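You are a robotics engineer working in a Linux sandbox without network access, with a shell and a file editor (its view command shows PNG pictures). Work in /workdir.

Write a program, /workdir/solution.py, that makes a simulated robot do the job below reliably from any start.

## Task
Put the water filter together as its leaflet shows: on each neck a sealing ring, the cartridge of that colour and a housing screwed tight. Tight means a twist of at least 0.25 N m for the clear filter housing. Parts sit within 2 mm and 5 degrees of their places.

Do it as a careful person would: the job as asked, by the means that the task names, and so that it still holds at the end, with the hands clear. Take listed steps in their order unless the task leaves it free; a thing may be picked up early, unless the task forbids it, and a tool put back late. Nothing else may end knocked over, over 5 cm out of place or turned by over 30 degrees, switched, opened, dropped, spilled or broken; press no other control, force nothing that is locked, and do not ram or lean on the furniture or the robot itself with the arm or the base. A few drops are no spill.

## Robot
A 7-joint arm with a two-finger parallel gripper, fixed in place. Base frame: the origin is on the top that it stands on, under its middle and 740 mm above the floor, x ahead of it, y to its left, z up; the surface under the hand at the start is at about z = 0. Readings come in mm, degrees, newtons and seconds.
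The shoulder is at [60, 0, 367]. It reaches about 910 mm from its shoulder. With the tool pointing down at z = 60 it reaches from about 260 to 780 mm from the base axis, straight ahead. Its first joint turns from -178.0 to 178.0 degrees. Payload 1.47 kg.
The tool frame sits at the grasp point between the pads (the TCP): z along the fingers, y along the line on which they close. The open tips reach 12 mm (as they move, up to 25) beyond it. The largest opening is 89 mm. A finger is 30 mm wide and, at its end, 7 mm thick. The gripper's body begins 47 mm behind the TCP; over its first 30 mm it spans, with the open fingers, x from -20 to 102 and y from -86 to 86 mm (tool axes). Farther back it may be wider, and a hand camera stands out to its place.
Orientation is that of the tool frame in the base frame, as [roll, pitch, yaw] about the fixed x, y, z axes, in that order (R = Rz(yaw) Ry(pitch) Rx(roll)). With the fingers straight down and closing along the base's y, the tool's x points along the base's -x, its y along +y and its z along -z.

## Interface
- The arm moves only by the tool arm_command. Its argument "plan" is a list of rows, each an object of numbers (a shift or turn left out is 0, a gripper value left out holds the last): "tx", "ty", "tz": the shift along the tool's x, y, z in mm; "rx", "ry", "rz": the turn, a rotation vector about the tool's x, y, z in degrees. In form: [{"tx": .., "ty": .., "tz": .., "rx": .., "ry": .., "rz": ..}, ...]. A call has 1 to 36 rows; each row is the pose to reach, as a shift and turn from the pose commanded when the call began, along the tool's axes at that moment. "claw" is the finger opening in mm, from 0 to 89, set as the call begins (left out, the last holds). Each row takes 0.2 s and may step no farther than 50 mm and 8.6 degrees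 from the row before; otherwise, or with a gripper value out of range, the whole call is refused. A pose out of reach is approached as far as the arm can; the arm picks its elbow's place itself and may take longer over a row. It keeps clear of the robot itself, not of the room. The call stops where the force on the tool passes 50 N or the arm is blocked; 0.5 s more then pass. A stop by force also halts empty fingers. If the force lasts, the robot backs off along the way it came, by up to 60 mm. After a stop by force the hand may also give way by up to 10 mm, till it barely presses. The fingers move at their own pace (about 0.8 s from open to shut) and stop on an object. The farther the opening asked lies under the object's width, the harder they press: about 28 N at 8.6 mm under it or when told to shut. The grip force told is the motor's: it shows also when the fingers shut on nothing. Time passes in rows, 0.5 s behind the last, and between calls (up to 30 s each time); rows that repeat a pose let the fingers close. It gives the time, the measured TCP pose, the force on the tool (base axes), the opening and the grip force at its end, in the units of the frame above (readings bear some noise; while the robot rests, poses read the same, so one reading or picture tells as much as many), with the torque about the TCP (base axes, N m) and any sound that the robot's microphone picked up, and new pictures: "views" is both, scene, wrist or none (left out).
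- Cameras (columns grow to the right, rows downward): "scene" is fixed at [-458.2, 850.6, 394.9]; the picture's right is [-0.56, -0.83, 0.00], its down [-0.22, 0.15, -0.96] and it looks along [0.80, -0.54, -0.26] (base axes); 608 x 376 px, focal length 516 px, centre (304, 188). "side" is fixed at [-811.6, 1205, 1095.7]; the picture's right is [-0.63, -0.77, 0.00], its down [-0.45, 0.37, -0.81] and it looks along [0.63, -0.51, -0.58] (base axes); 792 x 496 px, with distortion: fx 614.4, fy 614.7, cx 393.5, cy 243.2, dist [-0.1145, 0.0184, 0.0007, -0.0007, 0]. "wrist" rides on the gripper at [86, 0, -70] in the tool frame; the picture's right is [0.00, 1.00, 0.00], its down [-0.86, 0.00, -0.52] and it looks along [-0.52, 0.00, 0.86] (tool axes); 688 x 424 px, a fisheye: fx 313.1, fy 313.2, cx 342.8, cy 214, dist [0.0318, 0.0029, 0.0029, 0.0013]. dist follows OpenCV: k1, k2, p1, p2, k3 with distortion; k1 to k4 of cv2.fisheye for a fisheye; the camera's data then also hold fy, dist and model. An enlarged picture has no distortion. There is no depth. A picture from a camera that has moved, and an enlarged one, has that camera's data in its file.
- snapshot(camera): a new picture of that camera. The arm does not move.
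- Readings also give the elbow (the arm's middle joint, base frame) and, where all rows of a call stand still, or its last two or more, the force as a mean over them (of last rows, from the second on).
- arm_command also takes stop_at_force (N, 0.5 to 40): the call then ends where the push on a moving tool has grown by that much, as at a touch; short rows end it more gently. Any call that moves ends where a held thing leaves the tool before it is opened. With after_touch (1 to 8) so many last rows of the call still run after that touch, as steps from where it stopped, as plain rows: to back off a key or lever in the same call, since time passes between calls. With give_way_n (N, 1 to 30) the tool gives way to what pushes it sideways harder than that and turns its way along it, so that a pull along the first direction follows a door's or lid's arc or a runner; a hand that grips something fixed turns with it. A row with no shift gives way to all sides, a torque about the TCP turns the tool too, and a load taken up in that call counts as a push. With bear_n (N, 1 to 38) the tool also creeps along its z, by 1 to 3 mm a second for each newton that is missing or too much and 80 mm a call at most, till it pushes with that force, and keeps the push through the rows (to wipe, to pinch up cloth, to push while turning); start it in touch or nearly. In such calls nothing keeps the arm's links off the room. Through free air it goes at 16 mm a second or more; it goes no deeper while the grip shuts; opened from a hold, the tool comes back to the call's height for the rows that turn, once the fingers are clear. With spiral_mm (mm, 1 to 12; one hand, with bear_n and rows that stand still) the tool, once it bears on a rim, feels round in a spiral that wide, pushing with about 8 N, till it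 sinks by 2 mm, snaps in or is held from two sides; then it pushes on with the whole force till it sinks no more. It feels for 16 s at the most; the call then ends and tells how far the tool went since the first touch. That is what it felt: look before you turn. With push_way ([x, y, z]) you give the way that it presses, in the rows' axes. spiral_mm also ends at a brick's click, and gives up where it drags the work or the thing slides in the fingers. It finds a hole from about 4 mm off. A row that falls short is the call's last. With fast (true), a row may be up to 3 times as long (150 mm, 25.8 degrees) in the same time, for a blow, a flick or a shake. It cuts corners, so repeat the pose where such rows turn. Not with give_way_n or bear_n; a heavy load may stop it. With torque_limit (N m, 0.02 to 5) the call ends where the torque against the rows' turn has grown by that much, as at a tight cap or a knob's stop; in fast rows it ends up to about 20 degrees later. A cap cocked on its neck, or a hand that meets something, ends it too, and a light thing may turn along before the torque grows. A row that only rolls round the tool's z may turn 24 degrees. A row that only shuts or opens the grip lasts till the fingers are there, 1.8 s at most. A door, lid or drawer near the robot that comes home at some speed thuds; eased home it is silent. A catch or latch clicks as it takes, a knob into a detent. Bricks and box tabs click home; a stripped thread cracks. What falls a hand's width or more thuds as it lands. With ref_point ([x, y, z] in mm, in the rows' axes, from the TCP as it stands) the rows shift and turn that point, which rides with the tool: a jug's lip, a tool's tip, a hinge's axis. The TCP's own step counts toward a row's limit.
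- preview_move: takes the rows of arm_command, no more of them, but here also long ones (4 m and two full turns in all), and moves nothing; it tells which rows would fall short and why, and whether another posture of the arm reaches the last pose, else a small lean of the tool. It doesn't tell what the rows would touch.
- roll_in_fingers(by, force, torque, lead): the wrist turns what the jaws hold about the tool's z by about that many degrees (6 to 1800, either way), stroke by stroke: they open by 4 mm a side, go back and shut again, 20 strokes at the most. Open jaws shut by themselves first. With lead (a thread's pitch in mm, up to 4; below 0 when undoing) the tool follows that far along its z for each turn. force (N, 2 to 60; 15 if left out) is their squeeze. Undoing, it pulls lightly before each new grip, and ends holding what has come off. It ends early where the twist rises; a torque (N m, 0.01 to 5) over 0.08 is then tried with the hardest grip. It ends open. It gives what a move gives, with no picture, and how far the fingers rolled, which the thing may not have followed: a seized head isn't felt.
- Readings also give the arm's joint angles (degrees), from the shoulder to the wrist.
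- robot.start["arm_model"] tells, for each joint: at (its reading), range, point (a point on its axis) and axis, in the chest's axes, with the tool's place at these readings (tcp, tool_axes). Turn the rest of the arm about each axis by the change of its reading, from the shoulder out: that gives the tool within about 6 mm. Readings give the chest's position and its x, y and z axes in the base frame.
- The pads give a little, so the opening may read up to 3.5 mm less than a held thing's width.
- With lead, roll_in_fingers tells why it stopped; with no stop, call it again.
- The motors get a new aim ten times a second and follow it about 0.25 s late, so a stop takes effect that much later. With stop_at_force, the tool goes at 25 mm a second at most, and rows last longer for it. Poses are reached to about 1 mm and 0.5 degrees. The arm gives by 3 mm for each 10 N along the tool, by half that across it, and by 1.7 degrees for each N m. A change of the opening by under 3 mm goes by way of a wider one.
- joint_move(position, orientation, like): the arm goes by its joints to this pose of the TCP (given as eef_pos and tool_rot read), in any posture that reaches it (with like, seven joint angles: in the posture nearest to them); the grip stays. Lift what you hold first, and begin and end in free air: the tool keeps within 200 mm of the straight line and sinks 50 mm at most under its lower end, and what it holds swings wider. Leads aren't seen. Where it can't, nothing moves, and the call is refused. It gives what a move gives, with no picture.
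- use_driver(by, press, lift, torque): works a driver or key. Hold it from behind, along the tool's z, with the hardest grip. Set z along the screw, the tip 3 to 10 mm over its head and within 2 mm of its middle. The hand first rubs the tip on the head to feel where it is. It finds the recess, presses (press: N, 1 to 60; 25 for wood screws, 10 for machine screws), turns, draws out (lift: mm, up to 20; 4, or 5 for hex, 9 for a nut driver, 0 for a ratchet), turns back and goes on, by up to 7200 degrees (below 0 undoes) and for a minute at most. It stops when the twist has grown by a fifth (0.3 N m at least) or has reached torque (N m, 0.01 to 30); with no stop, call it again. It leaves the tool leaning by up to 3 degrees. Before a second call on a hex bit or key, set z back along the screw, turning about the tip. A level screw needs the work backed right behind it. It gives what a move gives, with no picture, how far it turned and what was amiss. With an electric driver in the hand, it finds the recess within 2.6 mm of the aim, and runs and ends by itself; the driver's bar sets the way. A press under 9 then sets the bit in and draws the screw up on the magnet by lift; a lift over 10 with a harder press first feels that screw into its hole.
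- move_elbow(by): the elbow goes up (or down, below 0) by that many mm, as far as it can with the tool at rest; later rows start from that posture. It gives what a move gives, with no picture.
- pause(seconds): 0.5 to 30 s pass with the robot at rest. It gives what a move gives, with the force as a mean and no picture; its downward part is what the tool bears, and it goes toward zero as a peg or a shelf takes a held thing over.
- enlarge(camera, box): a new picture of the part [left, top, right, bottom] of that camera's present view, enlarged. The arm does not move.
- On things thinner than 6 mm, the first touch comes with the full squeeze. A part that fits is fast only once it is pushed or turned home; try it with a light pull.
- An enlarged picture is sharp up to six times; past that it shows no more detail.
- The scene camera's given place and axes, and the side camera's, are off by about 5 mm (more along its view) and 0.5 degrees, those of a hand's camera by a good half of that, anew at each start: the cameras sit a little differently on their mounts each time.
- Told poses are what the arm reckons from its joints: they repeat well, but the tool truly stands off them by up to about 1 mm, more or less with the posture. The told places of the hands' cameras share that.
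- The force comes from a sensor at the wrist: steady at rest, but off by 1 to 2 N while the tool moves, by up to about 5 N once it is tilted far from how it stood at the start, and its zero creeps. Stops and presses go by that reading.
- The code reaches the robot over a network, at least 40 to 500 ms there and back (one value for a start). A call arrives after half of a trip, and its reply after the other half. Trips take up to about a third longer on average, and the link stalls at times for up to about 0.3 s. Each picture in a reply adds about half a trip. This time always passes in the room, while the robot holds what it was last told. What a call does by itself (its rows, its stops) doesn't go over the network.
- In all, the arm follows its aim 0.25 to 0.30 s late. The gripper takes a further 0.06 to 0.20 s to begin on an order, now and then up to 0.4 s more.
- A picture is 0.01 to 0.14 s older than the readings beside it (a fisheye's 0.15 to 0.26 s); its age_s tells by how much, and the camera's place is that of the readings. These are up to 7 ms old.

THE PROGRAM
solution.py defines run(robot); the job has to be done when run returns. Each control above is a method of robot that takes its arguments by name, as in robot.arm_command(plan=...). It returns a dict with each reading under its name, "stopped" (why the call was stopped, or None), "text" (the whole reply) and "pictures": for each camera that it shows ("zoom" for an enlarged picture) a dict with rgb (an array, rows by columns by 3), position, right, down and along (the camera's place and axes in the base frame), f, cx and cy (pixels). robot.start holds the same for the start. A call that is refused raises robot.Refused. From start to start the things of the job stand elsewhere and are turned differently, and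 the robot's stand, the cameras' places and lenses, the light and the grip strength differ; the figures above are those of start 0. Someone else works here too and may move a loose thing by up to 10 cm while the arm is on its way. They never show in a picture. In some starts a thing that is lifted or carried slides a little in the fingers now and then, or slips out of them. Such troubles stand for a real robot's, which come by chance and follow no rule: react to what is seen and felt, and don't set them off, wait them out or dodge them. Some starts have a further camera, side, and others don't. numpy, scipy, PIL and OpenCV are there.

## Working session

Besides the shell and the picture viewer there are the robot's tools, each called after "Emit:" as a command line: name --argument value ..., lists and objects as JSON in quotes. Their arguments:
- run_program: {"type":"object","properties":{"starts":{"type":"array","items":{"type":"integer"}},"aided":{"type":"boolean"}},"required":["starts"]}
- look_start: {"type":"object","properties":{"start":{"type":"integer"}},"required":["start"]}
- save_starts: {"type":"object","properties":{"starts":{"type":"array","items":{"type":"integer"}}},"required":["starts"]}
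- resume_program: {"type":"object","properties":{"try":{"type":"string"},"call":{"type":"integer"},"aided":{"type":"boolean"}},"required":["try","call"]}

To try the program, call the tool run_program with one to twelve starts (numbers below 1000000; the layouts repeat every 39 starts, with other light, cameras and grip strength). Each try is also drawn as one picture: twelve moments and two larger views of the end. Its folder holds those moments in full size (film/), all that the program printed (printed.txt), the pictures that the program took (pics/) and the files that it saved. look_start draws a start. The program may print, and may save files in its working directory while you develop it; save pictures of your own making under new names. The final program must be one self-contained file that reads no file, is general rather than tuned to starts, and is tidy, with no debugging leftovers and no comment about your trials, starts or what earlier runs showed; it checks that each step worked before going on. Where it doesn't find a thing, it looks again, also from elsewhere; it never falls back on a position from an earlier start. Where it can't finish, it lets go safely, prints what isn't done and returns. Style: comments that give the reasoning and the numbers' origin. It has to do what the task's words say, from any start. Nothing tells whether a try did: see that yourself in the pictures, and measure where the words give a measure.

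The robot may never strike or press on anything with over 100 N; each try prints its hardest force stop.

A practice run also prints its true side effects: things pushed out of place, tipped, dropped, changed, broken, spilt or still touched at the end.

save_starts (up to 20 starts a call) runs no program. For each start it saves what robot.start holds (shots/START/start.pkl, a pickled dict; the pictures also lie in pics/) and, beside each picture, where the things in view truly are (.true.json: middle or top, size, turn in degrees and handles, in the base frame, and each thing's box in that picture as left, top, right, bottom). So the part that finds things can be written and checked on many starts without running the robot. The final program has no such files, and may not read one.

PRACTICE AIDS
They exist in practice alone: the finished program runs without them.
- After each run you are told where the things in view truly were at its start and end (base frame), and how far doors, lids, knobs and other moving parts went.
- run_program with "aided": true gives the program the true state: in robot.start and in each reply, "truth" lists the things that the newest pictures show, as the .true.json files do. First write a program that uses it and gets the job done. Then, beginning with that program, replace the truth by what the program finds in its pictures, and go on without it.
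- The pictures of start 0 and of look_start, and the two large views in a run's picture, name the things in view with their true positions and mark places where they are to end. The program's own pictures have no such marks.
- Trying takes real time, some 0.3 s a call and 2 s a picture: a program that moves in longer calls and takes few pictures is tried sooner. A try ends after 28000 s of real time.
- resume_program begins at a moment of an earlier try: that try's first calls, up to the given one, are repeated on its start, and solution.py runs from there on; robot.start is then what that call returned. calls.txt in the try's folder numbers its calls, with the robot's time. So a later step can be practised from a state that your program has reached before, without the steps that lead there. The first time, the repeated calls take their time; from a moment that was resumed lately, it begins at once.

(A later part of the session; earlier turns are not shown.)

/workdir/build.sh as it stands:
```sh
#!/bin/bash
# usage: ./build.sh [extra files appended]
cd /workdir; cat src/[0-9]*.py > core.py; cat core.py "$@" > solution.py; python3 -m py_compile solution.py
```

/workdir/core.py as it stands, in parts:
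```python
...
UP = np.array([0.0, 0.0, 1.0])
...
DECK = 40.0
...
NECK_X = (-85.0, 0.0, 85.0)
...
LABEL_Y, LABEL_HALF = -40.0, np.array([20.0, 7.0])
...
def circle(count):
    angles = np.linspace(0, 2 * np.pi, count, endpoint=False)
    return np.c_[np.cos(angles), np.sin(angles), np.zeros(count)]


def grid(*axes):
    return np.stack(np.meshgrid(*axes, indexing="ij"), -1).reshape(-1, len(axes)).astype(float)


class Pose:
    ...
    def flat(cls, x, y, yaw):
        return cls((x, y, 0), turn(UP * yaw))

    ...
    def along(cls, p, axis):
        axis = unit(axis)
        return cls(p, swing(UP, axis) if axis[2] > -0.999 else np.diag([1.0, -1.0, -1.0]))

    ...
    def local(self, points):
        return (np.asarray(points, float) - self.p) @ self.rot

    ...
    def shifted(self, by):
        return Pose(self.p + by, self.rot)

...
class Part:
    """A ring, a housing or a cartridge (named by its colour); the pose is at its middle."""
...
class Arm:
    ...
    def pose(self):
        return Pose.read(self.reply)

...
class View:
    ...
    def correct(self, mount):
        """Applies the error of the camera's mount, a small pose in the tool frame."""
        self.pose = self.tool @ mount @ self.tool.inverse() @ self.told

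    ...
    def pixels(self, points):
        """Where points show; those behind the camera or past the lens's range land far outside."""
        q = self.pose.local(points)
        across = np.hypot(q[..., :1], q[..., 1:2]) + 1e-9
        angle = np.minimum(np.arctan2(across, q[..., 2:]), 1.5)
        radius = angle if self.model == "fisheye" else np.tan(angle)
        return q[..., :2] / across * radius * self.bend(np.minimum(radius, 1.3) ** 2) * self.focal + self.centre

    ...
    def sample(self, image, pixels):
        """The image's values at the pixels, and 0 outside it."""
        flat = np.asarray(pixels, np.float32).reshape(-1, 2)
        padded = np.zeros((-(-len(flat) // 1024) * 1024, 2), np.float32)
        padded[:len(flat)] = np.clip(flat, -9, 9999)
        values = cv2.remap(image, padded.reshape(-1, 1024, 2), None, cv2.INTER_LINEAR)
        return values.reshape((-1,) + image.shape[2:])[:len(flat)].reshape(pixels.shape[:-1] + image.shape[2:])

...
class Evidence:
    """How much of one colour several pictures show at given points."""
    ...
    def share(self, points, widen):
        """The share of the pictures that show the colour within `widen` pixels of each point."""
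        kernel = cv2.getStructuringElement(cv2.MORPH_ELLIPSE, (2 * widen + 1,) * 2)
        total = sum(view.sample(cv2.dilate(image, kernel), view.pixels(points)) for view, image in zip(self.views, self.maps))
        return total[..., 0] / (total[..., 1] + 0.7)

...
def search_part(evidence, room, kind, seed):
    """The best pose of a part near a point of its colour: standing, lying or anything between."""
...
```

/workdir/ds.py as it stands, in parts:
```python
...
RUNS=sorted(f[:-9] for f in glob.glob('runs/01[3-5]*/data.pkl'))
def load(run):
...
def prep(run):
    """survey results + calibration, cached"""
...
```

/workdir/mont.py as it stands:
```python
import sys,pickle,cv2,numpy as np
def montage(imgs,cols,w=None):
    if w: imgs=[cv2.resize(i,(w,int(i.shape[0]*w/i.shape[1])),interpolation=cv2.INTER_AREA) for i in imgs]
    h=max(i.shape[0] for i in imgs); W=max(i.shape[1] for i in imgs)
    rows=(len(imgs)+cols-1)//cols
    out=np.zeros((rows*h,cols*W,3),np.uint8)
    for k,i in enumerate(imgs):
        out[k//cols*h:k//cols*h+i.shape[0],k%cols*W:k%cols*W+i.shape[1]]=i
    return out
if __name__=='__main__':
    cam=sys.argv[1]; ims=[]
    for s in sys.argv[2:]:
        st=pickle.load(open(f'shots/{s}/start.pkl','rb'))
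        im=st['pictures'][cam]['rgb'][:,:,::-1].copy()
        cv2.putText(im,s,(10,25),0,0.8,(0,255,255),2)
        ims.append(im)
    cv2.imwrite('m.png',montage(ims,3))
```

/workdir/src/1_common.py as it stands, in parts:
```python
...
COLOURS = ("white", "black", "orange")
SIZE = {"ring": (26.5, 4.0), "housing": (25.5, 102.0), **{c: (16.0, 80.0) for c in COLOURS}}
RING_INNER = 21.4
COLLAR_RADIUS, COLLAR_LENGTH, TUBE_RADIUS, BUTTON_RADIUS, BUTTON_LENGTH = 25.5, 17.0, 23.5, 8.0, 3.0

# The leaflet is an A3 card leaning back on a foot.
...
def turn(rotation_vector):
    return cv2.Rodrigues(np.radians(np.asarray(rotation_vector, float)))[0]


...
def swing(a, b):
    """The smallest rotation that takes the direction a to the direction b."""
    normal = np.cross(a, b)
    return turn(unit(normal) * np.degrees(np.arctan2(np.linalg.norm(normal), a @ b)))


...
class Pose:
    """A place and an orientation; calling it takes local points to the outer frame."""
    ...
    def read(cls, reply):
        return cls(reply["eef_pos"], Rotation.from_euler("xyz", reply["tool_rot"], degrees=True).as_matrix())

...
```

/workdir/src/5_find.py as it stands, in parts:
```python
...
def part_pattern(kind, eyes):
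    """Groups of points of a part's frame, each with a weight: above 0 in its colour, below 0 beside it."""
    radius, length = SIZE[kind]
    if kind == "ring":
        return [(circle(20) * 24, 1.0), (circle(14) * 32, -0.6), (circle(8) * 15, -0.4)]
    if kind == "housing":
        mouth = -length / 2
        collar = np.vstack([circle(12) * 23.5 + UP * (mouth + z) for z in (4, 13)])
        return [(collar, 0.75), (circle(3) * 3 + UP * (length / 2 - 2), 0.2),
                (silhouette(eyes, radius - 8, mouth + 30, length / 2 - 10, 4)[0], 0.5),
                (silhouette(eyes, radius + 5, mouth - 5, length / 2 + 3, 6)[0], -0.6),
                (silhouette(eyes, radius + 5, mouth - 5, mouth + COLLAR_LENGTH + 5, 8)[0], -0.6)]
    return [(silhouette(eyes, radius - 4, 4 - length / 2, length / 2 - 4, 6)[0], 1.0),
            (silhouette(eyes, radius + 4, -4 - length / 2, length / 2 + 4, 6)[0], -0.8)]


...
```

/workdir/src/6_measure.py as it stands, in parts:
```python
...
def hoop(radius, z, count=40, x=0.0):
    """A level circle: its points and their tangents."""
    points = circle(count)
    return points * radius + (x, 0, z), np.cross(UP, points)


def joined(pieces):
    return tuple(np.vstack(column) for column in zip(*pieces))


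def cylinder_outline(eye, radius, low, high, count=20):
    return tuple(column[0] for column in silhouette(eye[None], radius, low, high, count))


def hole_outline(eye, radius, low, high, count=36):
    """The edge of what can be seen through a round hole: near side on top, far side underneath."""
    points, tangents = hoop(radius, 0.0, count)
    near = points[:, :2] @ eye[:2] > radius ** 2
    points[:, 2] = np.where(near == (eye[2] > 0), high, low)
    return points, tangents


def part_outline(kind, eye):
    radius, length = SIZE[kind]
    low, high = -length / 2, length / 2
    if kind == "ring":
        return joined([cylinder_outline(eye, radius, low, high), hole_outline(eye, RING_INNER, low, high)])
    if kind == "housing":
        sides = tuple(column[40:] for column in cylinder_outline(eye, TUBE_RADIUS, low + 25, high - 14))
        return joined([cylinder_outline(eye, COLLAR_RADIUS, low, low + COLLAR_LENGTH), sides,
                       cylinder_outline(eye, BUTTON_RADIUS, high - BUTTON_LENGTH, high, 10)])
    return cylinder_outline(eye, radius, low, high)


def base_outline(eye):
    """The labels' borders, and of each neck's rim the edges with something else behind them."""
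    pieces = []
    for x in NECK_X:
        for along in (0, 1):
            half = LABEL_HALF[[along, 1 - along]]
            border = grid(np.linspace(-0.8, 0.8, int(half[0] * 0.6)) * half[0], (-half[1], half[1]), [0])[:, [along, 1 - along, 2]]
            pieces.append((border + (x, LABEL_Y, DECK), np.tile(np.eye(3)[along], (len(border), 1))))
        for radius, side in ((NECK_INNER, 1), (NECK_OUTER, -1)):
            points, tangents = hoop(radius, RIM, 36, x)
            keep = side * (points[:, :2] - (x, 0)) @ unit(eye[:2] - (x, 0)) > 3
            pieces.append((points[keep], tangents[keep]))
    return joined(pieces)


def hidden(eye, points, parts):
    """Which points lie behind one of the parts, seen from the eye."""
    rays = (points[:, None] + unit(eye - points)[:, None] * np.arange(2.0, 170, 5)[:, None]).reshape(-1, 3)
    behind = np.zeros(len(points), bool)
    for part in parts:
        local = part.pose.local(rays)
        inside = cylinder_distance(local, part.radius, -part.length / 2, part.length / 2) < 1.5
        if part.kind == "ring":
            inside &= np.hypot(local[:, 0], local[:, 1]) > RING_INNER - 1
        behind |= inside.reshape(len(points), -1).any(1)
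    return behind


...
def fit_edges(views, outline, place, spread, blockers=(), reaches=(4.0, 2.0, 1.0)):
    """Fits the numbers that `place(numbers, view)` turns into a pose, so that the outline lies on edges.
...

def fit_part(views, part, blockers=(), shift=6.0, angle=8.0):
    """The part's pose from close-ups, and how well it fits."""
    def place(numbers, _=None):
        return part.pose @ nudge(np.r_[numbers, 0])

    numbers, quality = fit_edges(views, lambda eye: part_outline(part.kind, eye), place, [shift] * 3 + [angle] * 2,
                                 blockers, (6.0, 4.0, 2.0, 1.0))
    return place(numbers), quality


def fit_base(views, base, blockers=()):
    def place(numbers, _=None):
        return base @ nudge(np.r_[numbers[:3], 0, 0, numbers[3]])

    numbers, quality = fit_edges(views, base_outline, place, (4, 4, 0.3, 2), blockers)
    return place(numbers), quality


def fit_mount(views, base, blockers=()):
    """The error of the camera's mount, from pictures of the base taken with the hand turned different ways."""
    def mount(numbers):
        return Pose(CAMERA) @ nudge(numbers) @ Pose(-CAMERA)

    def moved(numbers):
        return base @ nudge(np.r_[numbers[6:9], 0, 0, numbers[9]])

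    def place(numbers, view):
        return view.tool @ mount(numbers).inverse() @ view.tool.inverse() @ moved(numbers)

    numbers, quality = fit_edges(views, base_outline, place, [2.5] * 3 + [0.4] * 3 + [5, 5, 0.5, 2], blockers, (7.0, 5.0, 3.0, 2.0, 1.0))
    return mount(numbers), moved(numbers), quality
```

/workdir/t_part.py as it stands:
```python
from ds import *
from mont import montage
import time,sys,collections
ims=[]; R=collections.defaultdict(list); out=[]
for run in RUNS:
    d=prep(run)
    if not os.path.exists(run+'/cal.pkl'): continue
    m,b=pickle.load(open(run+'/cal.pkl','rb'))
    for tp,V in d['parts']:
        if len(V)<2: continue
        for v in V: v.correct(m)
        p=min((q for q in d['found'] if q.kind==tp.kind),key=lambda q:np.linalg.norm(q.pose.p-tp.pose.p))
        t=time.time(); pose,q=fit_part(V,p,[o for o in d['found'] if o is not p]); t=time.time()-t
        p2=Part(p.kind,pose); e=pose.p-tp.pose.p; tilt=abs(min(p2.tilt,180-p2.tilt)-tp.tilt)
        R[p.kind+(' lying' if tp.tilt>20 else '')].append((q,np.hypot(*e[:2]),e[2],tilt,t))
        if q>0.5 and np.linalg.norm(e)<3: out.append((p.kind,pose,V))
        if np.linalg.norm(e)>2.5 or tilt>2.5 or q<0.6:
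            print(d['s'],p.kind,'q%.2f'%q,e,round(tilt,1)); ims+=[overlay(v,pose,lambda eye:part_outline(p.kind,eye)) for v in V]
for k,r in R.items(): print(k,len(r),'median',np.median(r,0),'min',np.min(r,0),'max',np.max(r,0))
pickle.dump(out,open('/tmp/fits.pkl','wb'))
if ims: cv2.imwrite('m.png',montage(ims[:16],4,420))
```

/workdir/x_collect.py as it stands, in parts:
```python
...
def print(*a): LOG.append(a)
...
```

View /workdir/m_housing.png

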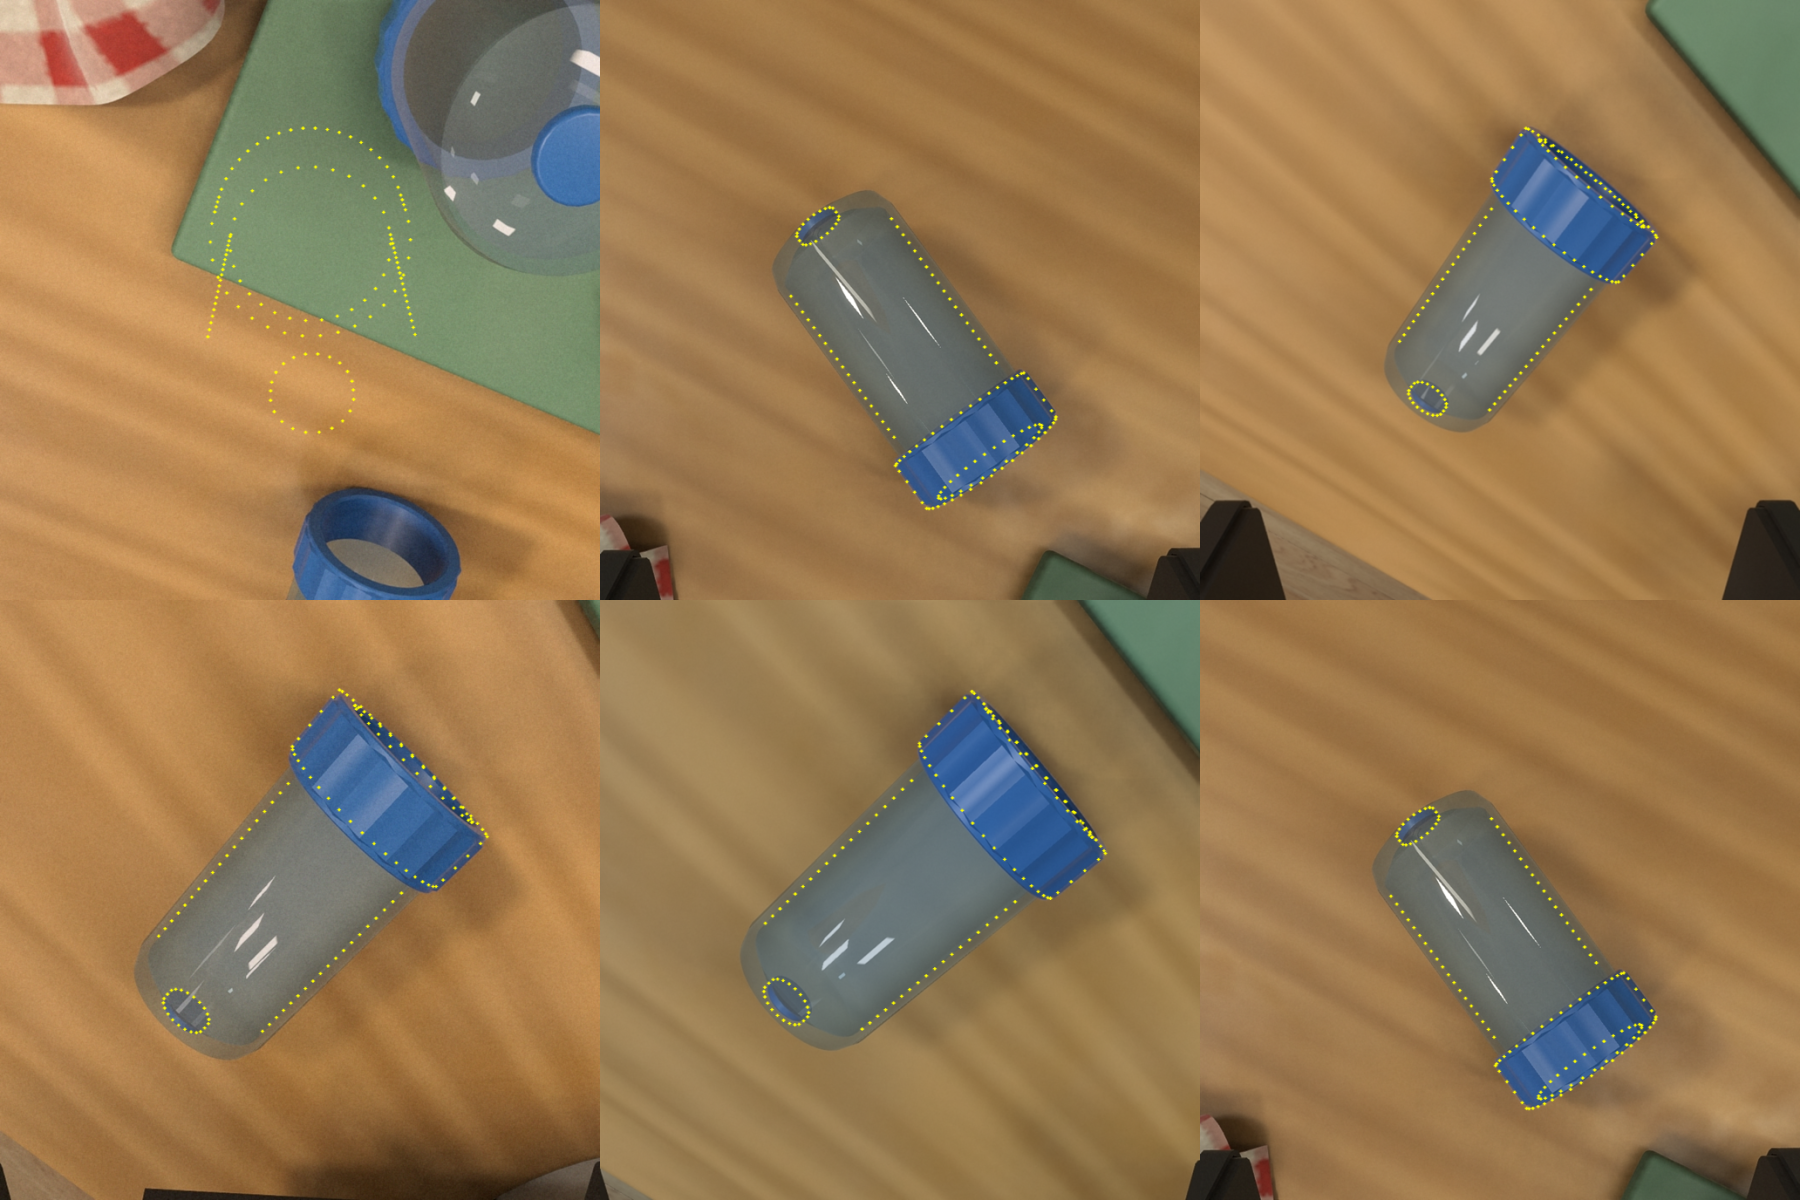

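```bash
cd /workdir && python3 - <<'EOF'
import re
p='src/1_common.py'; s=open(p).read()
s=s.replace('''SIZE = {"ring": (26.5, 4.0), "housing": (25.5, 102.0), **{c: (16.0, 80.0) for c in COLOURS}}
RING_INNER = 21.4
COLLAR_RADIUS, COLLAR_LENGTH, TUBE_RADIUS, BUTTON_RADIUS, BUTTON_LENGTH = 25.5, 17.0, 23.5, 8.0, 3.0
''','''SIZE = {"ring": (27.15, 4.0), "housing": (25.5, 102.0), **{c: (16.0, 80.0) for c in COLOURS}}
# Their outlines in pictures, as radius, low end and high end; rounded edges make them a little short.
RING_EDGE, RING_HOLE = (27.15, -1.45, 1.45), (21.5, -1.45, 1.45)
CARTRIDGE_EDGE = (15.85, -39.4, 39.4)
COLLAR, COLLAR_BORE = (26.9, -50.3, -32.5), (21.5, -50.3, -31.2)
TUBE_WALL, BUTTON = (21.5, -26.0, 37.0), (7.85, 47.75, 50.4)
''')
open(p,'w').write(s)
p='src/5_find.py'; s=open(p).read()
s=s.replace("mouth + COLLAR_LENGTH + 5, 8)","COLLAR[2] + 4, 8)")
open(p,'w').write(s)
p='src/6_measure.py'; s=open(p).read()
a=s.index('def part_outline'); b=s.index('def base_outline')
s=s[:a]+'''def part_outline(kind, eye):
    if kind == "ring":
        return joined([cylinder_outline(eye, *RING_EDGE), hole_outline(eye, *RING_HOLE)])
    if kind in COLOURS:
        return cylinder_outline(eye, *CARTRIDGE_EDGE)
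    # Of the clear tube only the two sides show; its end arcs are the outline's first 40 points.
    sides = tuple(column[40:] for column in cylinder_outline(eye, *TUBE_WALL))
    pieces = [cylinder_outline(eye, *COLLAR), sides, cylinder_outline(eye, *BUTTON, 10)]
    for z, outward in zip(COLLAR_BORE[1:], (-1, 1)):
        if (eye[2] - z) * outward > 0.25 * np.hypot(*eye[:2]):
            pieces.append(hoop(COLLAR_BORE[0], z, 30))
    return joined(pieces)


'''+s[b:]
s=s.replace("> RING_INNER - 1","> RING_HOLE[0] - 1")
a=s.index('def fit_part'); b=s.index('def fit_base')
s=s[:a]+'''def fit_part(views, part, blockers, spread, axes=np.eye(3)):
    """The part's pose from close-ups and how well it fits; `spread` limits the shifts and turns along `axes`."""
    def place(numbers, _=None):
        axis = turn(axes @ numbers[3:]) @ part.pose.z
        return Pose(part.pose.p + axes @ numbers[:3], swing(part.pose.z, axis) @ part.pose.rot)

    numbers, quality = fit_edges(views, lambda eye: part_outline(part.kind, eye), place, spread, blockers, (6.0, 4.0, 2.0, 1.0))
    return place(numbers), quality


'''+s[b:]
s=s.replace("[2.5] * 3 + [0.4] * 3","[3.0] * 3 + [0.4] * 3")
open(p,'w').write(s)
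EOF
sed -i 's/pose,q=fit_part(V,p,\[o for o in d\[.found.\] if o is not p\])/pose,q=fit_part(V,p,[o for o in d["found"] if o is not p],[6,6,6,8,8,8])/' t_part.py; ./build.sh && python3 t_part.py
```

```text
16 housing q0.09 [-4.53 -4.86 -4.61] 7.6
16 housing q0.88 [-1.33  0.    0.68] 3.1
2 housing q0.49 [ 3.21 -0.26  1.13] 3.7
2 housing q0.43 [2.39 1.02 1.03] 3.5
26 housing q0.86 [ 1.41 -0.49  0.2 ] 3.2
28 housing q0.62 [-0.43  1.92 12.55] 7.9
29 housing q0.49 [0.76 1.22 0.05] 3.3
31 housing q0.64 [ 3.93 -1.28 12.03] 2.8
31 housing q0.81 [ 0.76  1.75 -0.02] 2.8
32 black q0.50 [-1.04 -2.09  2.84] 18.7
white lying 3 median [ 0.9   1.5  -0.    0.33  0.27] min [ 0.78  1.29 -0.85  0.    0.25] max [0.92 1.63 0.73 0.76 0.29]
black 11 median [ 0.98  1.02 -0.52  0.09  0.26] min [ 0.97  0.26 -1.13  0.01  0.18] max [ 0.99  1.71 -0.05  0.2   0.31]
orange 11 median [1.   0.95 0.27 0.12 0.24] min [ 0.91  0.32 -0.33  0.01  0.16] max [1.   1.68 0.84 2.34 0.43]
housing 32 median [ 0.96  1.13 -0.2   0.1   0.26] min [ 0.09  0.5  -4.61  0.04  0.21] max [0.98 6.64 1.13 7.56 0.37]
ring 13 median [1.   0.98 0.05 0.25 0.18] min [ 1.    0.69 -0.43  0.04  0.14] max [1.   1.51 0.36 0.37 0.22]
white 10 median [ 1.    0.74 -0.04  0.14  0.22] min [ 0.98  0.15 -0.64  0.05  0.16] max [1.   1.55 0.3  0.18 0.31]
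housing lying 6 median [0.83 1.94 0.46 2.95 0.33] min [ 0.62  1.33 -0.02  0.04  0.31] max [ 0.88  4.13 12.55  7.88  0.38]
orange lying 2 median [ 1.    1.14 -0.46  0.31  0.28] min [ 1.    0.48 -0.78  0.07  0.26] max [ 1.    1.81 -0.14  0.54  0.3 ]
black lying 2 median [0.73 1.74 1.31 9.48 0.29] min [ 0.5   1.15 -0.21  0.24  0.27] max [ 0.97  2.33  2.84 18.72  0.31]
```

View /workdir/m.png

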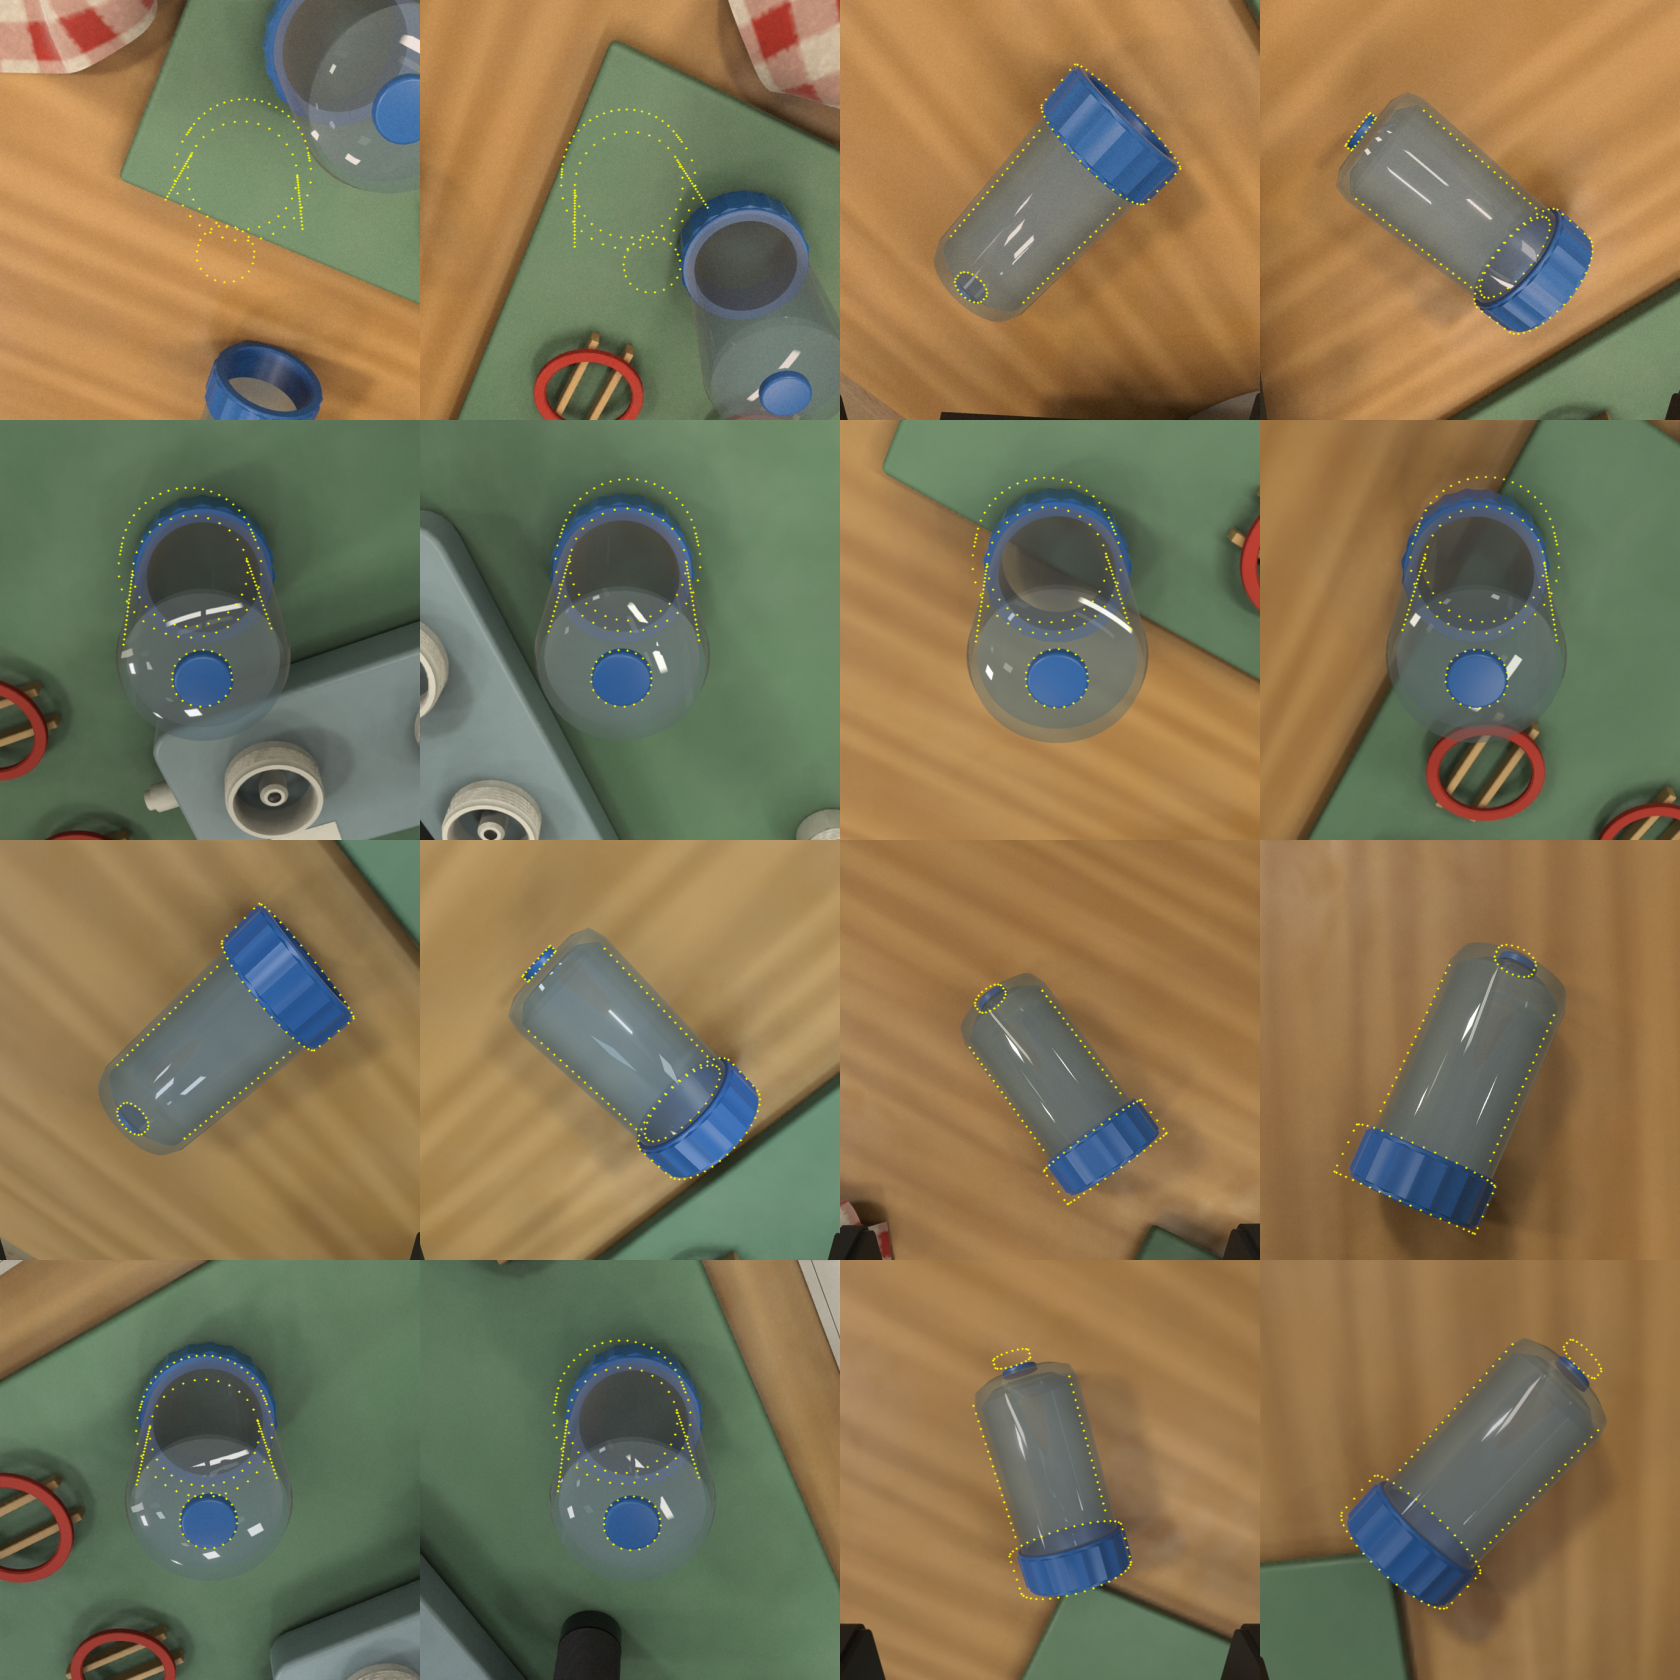

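```bash
cd /workdir && python3 - <<'EOF'
p='src/6_measure.py'; s=open(p).read()
a=s.index('def fit_part'); b=s.index('def fit_base')
s=s[:a]+'''def fit_part(views, part, blockers, spread, axes=np.eye(3), reaches=(6.0, 4.0, 2.0, 1.0)):
    """The part with its pose from close-ups, and how well it fits; `spread` limits shifts and turns along `axes`."""
    def place(numbers, _=None):
        axis = turn(axes @ numbers[3:]) @ part.pose.z
        return Pose(part.pose.p + axes @ numbers[:3], swing(part.pose.z, axis) @ part.pose.rot)

    numbers, quality = fit_edges(views, lambda eye: part_outline(part.kind, eye), place, spread, blockers, reaches)
    return Part(part.kind, place(numbers)), quality


def resting(part, room):
    """The part standing or lying on the floor under it, whichever is nearer to its pose."""
    middle, axis = part.pose.p, part.pose.z
    floor = room.floor(middle)[0]
    if abs(axis[2]) > 0.7:
        return Part(part.kind, Pose.along(np.r_[middle[:2], floor + part.length / 2], UP * np.sign(axis[2])))
    return Part(part.kind, Pose.along(np.r_[middle[:2], floor + part.radius], axis * (1, 1, 0)))


def measure_part(views, part, blockers, room):
    """Fits a roughly known part from several starts, since edges side by side can be mistaken for each other."""
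    free, level = (6, 6, 6, 8, 8, 8), (6, 6, 0.7, 1, 1, 8)

    def starts():
        yield resting(part, room), level
        yield part, free
        seed = part.pose((0, 0, -43.0 if part.kind == "housing" else 0.0))
        by_colour = Part(part.kind, search_part(Evidence(views, part.kind, blur=4.0), room, part.kind, seed)[0])
        yield resting(by_colour, room), level
        yield by_colour, free
        for shift in circle(4) * 4:
            yield Part(part.kind, best[0].pose.shifted(shift)), free

    best = part, 0.0
    for start, spread in starts():
        found, _ = fit_part(views, start, blockers, spread)
        best = max(best, fit_part(views, found, blockers, free, reaches=(2.0, 1.0, 1.0)), key=lambda fit: fit[1])
        if best[1] > 0.85:
            break
    return best


'''+s[b:]
open(p,'w').write(s)
s=open('t_part.py').read()
s=s.replace('pose,q=fit_part(V,p,[o for o in d["found"] if o is not p],[6,6,6,8,8,8])','pp,q=measure_part(V,p,[o for o in d["found"] if o is not p],d["room"]); pose=pp.pose')
s=s.replace("if q>0.5 and np.linalg.norm(e)<3: out","if q>0.5 and np.linalg.norm(e)<4: out").replace("tilt>2.5","tilt>3.5")
open('t_part.py','w').write(s)
EOF
./build.sh && python3 t_part.py
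cat > t_bore.py <<'EOF'
from ds import *
from mont import montage
ims=[]
for kind,pose,V in pickle.load(open('/tmp/fits.pkl','rb')):
    if kind not in COLOURS: continue
    for v in V:
        eye=pose.local(v.pose.p); sg=np.sign(eye[2]); z=sg*40
        slope=np.degrees(np.arctan2(abs(eye[2])-40,np.hypot(*eye[:2])))
        g=grid(np.linspace(-18,18,145),np.linspace(-18,18,145),[z])
        im=v.sample(v.rgb,v.pixels(pose(g))).reshape(145,145,3)
        def lev(r0,r1): return v.sample(v.tones,v.pixels(pose(np.vstack([circle(24)*r+UP*z for r in np.linspace(r0,r1,4)]))))[:,2]
        c=np.median(lev(9,13))-np.median(lev(1,4.5))
        if abs(pose.z[2])<0.5 or abs(c)>0.04: print(kind,round(pose.z[2],2),round(slope),round(c,3),round(float(np.exp(np.median(lev(9,13))))))
        if abs(pose.z[2])<0.5 or (kind=='black' and len(ims)<8): ims.append(np.clip(im[:,:,::-1]*(3 if kind=='black' else 1.),0,255).astype(np.uint8))
cv2.imwrite('m.png',montage(ims,8,200))
EOF
python3 t_bore.py
```

```text
16 housing q0.97 [ 25.11 -55.7    0.43] 0.1
white lying 3 median [ 0.89  1.49 -0.02  0.33  0.49] min [ 0.8   1.29 -0.84  0.    0.49] max [0.92 1.63 0.7  0.69 2.82]
black 11 median [ 0.98  1.03 -0.52  0.09  0.34] min [ 0.97  0.27 -1.12  0.01  0.27] max [ 0.99  1.71 -0.08  0.21  0.45]
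orange 11 median [1.   1.05 0.24 0.11 0.3 ] min [ 0.98  0.32 -0.37  0.03  0.22] max [1.   1.69 0.85 0.17 0.55]
housing 32 median [ 0.96  1.03 -0.24  0.1   0.42] min [ 0.94  0.23 -0.77  0.04  0.28] max [ 0.98 61.09  0.45  0.22  1.44]
ring 13 median [ 1.    0.98 -0.02  0.24  0.39] min [ 1.    0.69 -0.5   0.05  0.26] max [1.   1.51 0.33 0.39 0.61]
white 10 median [ 1.    0.74 -0.06  0.14  0.29] min [ 0.98  0.15 -0.61  0.05  0.24] max [1.   1.56 0.28 0.17 0.4 ]
housing lying 6 median [0.88 1.36 0.22 1.59 0.56] min [ 0.82  0.61 -0.56  0.03  0.37] max [0.9  2.21 0.64 3.17 4.09]
orange lying 2 median [ 0.99  1.15 -0.45  0.31  0.44] min [ 0.99  0.48 -0.75  0.08  0.44] max [ 0.99  1.82 -0.15  0.54  0.44]
black lying 2 median [ 0.98  1.33 -0.74  0.16  0.43] min [ 0.97  1.14 -1.29  0.06  0.34] max [ 1.    1.52 -0.18  0.26  0.52]
white -0.01 5 0.015 88
white -0.01 4 -0.013 93
black 1.0 63 0.066 63
black 1.0 62 0.071 51
black 1.0 64 0.096 50
black 1.0 63 -0.056 89
orange -0.0 32 0.053 46
orange -0.0 33 0.249 70
black 1.0 62 0.045 68
black 1.0 63 0.055 51
black 1.0 63 0.097 48
orange -0.01 31 0.058 50
orange -0.01 34 0.279 64
black 1.0 63 0.075 65
white -0.0 32 0.18 141
white -0.0 32 0.025 86
black 1.0 63 0.073 59
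black 1.0 64 -0.122 62
black 0.0 32 0.132 18
black 0.0 32 0.776 28
white -0.01 33 0.207 139
white -0.01 32 -0.015 83
black -0.0 33 1.25 23
black -0.0 16 0.024 26
black 1.0 46 -0.115 70
white 1.0 64 0.068 177
```

View /workdir/m.png

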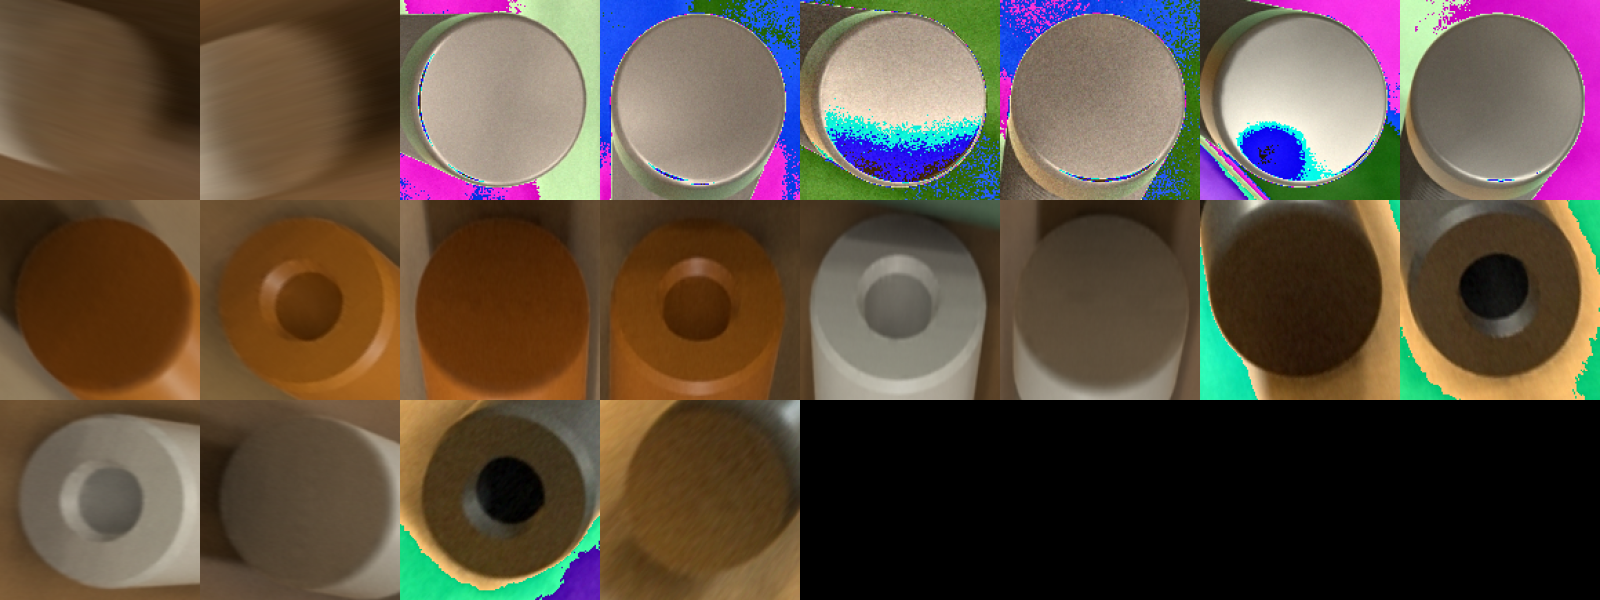

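```bash
cd /workdir && cat >> src/6_measure.py <<'EOF'


def bore_shade(view, part):
    """Which end of a cartridge faces the camera, and how much darker its middle is than smooth shading explains.

    Bores measure 0.13 and more, closed ends under 0.06. None if the end is seen too flat.
    """
    eye = part.pose.local(view.pose.p)
    sign = np.sign(eye[2])
    if abs(eye[2]) - part.length / 2 < 0.3 * np.hypot(*eye[:2]):
        return None
    # The bore's chamfer, from 5 to 8 mm off the axis, is left out.
    radii = np.repeat((1.5, 3.0, 4.5, 8.5, 10.0, 11.5), 24)
    points = np.tile(circle(24), (6, 1)) * radii[:, None]
    light = view.sample(view.tones, view.pixels(part.pose(points + UP * sign * part.length / 2)))[:, 2]
    x, y = points[:, 0], points[:, 1]
    terms = np.c_[radii < 6, np.ones(len(x)), x, y, x * x, x * y, y * y]
    return sign, -np.linalg.lstsq(terms, light, rcond=None)[0][0]


def read_labels(views, base):
    """The colours of the labels in front of the three necks."""
    face = grid(np.linspace(-15, 15, 9), LABEL_Y + np.linspace(-4, 4, 3), [DECK])
    likeness = [{colour: Evidence(views, colour).share(base(face + (x, 0, 0)), 0).mean() for colour in COLOURS} for x in NECK_X]
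    return max(itertools.permutations(COLOURS), key=lambda order: sum(row[colour] for row, colour in zip(likeness, order)))
EOF
./build.sh; cat > t_bore.py <<'EOF'
from ds import *
r=[]
for kind,pose,V in pickle.load(open('/tmp/fits.pkl','rb')):
    if kind not in COLOURS: continue
    for v in V:
        b=bore_shade(v,Part(kind,pose))
        if b: r.append((round(b[1],3),kind,round(pose.z[2])))
r.sort(); print(r[:4],r[-14:])
for run in RUNS:
    d=prep(run)
    if not os.path.exists(run+'/cal.pkl'): continue
    m,b=pickle.load(open(run+'/cal.pkl','rb'))
    for v in d['base']: v.correct(m)
    face = grid(np.linspace(-15, 15, 9), LABEL_Y + np.linspace(-4, 4, 3), [DECK])
    print(read_labels(d['base'],b), np.array([[Evidence(d['base'], colour).share(b(face + (x, 0, 0)), 0).mean() for colour in COLOURS] for x in NECK_X]).ravel(), d['base'][0].gain)
EOF
python3 t_bore.py
```

```text
[(np.float64(-0.027), 'black', 1), (np.float64(-0.024), 'white', 1), (np.float64(-0.022), 'black', 1), (np.float64(-0.01), 'white', 1)] [(np.float64(0.017), 'black', 1), (np.float64(0.018), 'black', 1), (np.float64(0.018), 'black', 1), (np.float64(0.018), 'black', 1), (np.float64(0.02), 'black', 0), (np.float64(0.022), 'black', 1), (np.float64(0.024), 'black', 1), (np.float64(0.036), 'black', 1), (np.float64(0.136), 'white', 0), (np.float64(0.201), 'orange', 0), (np.float64(0.239), 'orange', 0), (np.float64(0.275), 'white', 0), (np.float64(0.425), 'black', 0), (np.float64(0.667), 'black', 0)]
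('white', 'black', 'orange') [0.81 0.   0.   0.03 0.81 0.   0.   0.   0.81] [1.   1.09 1.22]
('white', 'black', 'orange') [0.78 0.   0.   0.21 0.6  0.   0.14 0.   0.64] [0.93 1.03 1.16]
('white', 'black', 'orange') [0.81 0.   0.   0.15 0.66 0.   0.08 0.1  0.55] [1.15 1.19 1.33]
('white', 'black', 'orange') [0.81 0.   0.   0.   0.81 0.   0.   0.   0.81] [0.99 1.02 1.1 ]
('white', 'black', 'orange') [0.81 0.   0.   0.11 0.7  0.   0.04 0.   0.75] [0.95 0.94 0.97]
('white', 'black', 'orange') [0.81 0.   0.   0.04 0.81 0.   0.   0.   0.81] [0.98 1.02 1.12]
('white', 'black', 'orange') [0.81 0.   0.   0.   0.81 0.   0.   0.   0.81] [1.02 1.04 1.11]
('white', 'black', 'orange') [0.81 0.   0.   0.04 0.81 0.   0.   0.   0.81] [1.08 1.12 1.18]
('white', 'black', 'orange') [0.81 0.   0.   0.1  0.71 0.   0.04 0.   0.76] [1.28 1.3  1.42]
('white', 'black', 'orange') [0.81 0.   0.   0.06 0.81 0.   0.   0.   0.81] [0.99 1.06 1.17]
('white', 'black', 'orange') [0.81 0.   0.   0.03 0.81 0.   0.   0.   0.81] [1.06 1.11 1.18]
('white', 'black', 'orange') [0.81 0.   0.   0.11 0.7  0.   0.05 0.   0.75] [1.06 1.04 1.11]
('white', 'black', 'orange') [0.81 0.   0.   0.1  0.81 0.   0.   0.   0.81] [0.99 1.04 1.12]
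```

```bash
cd /workdir
cut -c1-420 runs/011_start0/printed.txt | head -40; cut -c1-300 runs/010_start0/calls.txt | tail -32; ls runs/011_start0
```

```text
time: 88.2 | eef_pos: [219.1, 414.9, 130.3] | tool_rot: [179.8, -0.1, 0.1] | force: [0.2, -0.1, 0.0] | mean force: [-0.08, -0.24, -0.55] | torque: [0.02, 0.03, 0.0] | gripper_width: 72.8 | grasp_force: 0.0 | joint angles: [73.9, 15.8, -4.7, 134.1, 2.3, 30.3, 67.4] | fingers rolled: 360.0 | strokes: 3
['stopped', 'text', 'time', 'eef_pos', 'tool_rot', 'force', 'mean force', 'torque', 'gripper_width', 'grasp_force', 'joint angles', 'elbow', 'chest position', 'chest axes', 'fingers rolled', 'strokes', 'truth', 'pictures']
   T [219.0, 415.0, 99.0] 0 -158.0 {}
   T [213.0, 301.0, 79.0] 0 -90.0 {}
time: 118.2 | eef_pos: [219.2, 414.9, 129.0] | tool_rot: [179.7, -0.3, -0.3] | force: [0.1, -0.4, -0.3] | mean force: [-0.13, -0.47, -0.25] | torque: [0.05, 0.01, 0.0] | gripper_width: 71.6 | grasp_force: 0.1 | joint angles: [71.8, 16.0, -2.6, 134.0, 0.8, 30.2, 68.9] | fingers rolled: 360.0 | strokes: 4
['stopped', 'text', 'time', 'eef_pos', 'tool_rot', 'force', 'mean force', 'torque', 'gripper_width', 'grasp_force', 'joint angles', 'elbow', 'chest position', 'chest axes', 'fingers rolled', 'strokes', 'truth', 'pictures']
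   T [219.0, 415.0, 97.0] 0 -159.0 {}
   T [213.0, 301.0, 79.0] 0 -90.0 {}
time: 156.5 | eef_pos: [219.2, 415.4, 128.3] | tool_rot: [179.6, -0.2, 44.3] | force: [-0.1, -0.5, 0.0] | mean force: [-0.1, -0.35, -0.1] | torque: [0.08, -0.01, 0.0] | gripper_width: 72.8 | grasp_force: 0.1 | joint angles: [64.9, 16.1, 4.0, 134.1, -3.1, 29.8, 27.2] | fingers rolled: 352.0 | strokes: 5 | stopped: the twist at the wrist rose to the torque asked for
['stopped', 'text', 'time', 'eef_pos', 'tool_rot', 'force', 'mean force', 'torque', 'gripper_width', 'grasp_force', 'joint angles', 'elbow', 'chest position', 'chest axes', 'fingers rolled', 'strokes', 'truth', 'pictures']
   T [219.0, 415.0, 95.0] 0 -167.0 {}
   T [213.0, 301.0, 79.0] 0 -90.0 {}
time: 169.3 | eef_pos: [219.5, 415.6, 128.2] | tool_rot: [179.8, -0.1, 42.9] | force: [-0.2, -0.4, -0.2] | mean force: [-0.14, -0.29, -0.15] | torque: [0.07, -0.02, 0.01] | gripper_width: 70.8 | grasp_force: 0.0 | joint angles: [64.6, 16.2, 4.3, 134.1, -3.0, 29.8, 28.4] | fingers rolled: 1.0 | strokes: 2 | stopped: the twist at the wrist rose to the torque asked for
['stopped', 'text', 'time', 'eef_pos', 'tool_rot', 'force', 'mean force', 'torque', 'gripper_width', 'grasp_force', 'joint angles', 'elbow', 'chest position', 'chest axes', 'fingers rolled', 'strokes', 'truth', 'pictures']
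   T [219.0, 415.0, 95.0] 0 -168.0 {}
   T [213.0, 301.0, 79.0] 0 -90.0 {}
16 23.5 s arm_command
17 24.8 s arm_command
18 25.2 s enlarge
19 27.0 s arm_command
20 30.4 s arm_command
21 32.7 s arm_command
22 33.0 s snapshot
23 33.3 s enlarge
24 37.2 s arm_command
25 37.4 s enlarge
26 40.1 s arm_command
27 40.4 s enlarge
28 43.1 s arm_command
29 43.4 s snapshot
30 46.1 s arm_command
31 48.1 s arm_command
32 49.5 s arm_command
33 49.7 s snapshot
34 51.7 s arm_command
35 52.9 s arm_command
36 53.1 s enlarge
37 54.6 s arm_command
38 56.5 s arm_command
39 56.8 s snapshot
40 58.5 s arm_command
41 60.6 s arm_command
42 62.0 s arm_command
43 62.3 s snapshot
44 64.6 s arm_command
45 64.8 s snapshot
46 68.3 s arm_command
47 68.7 s enlarge
calls.txt
film
film.png
pics
printed.txt
solution.py
```

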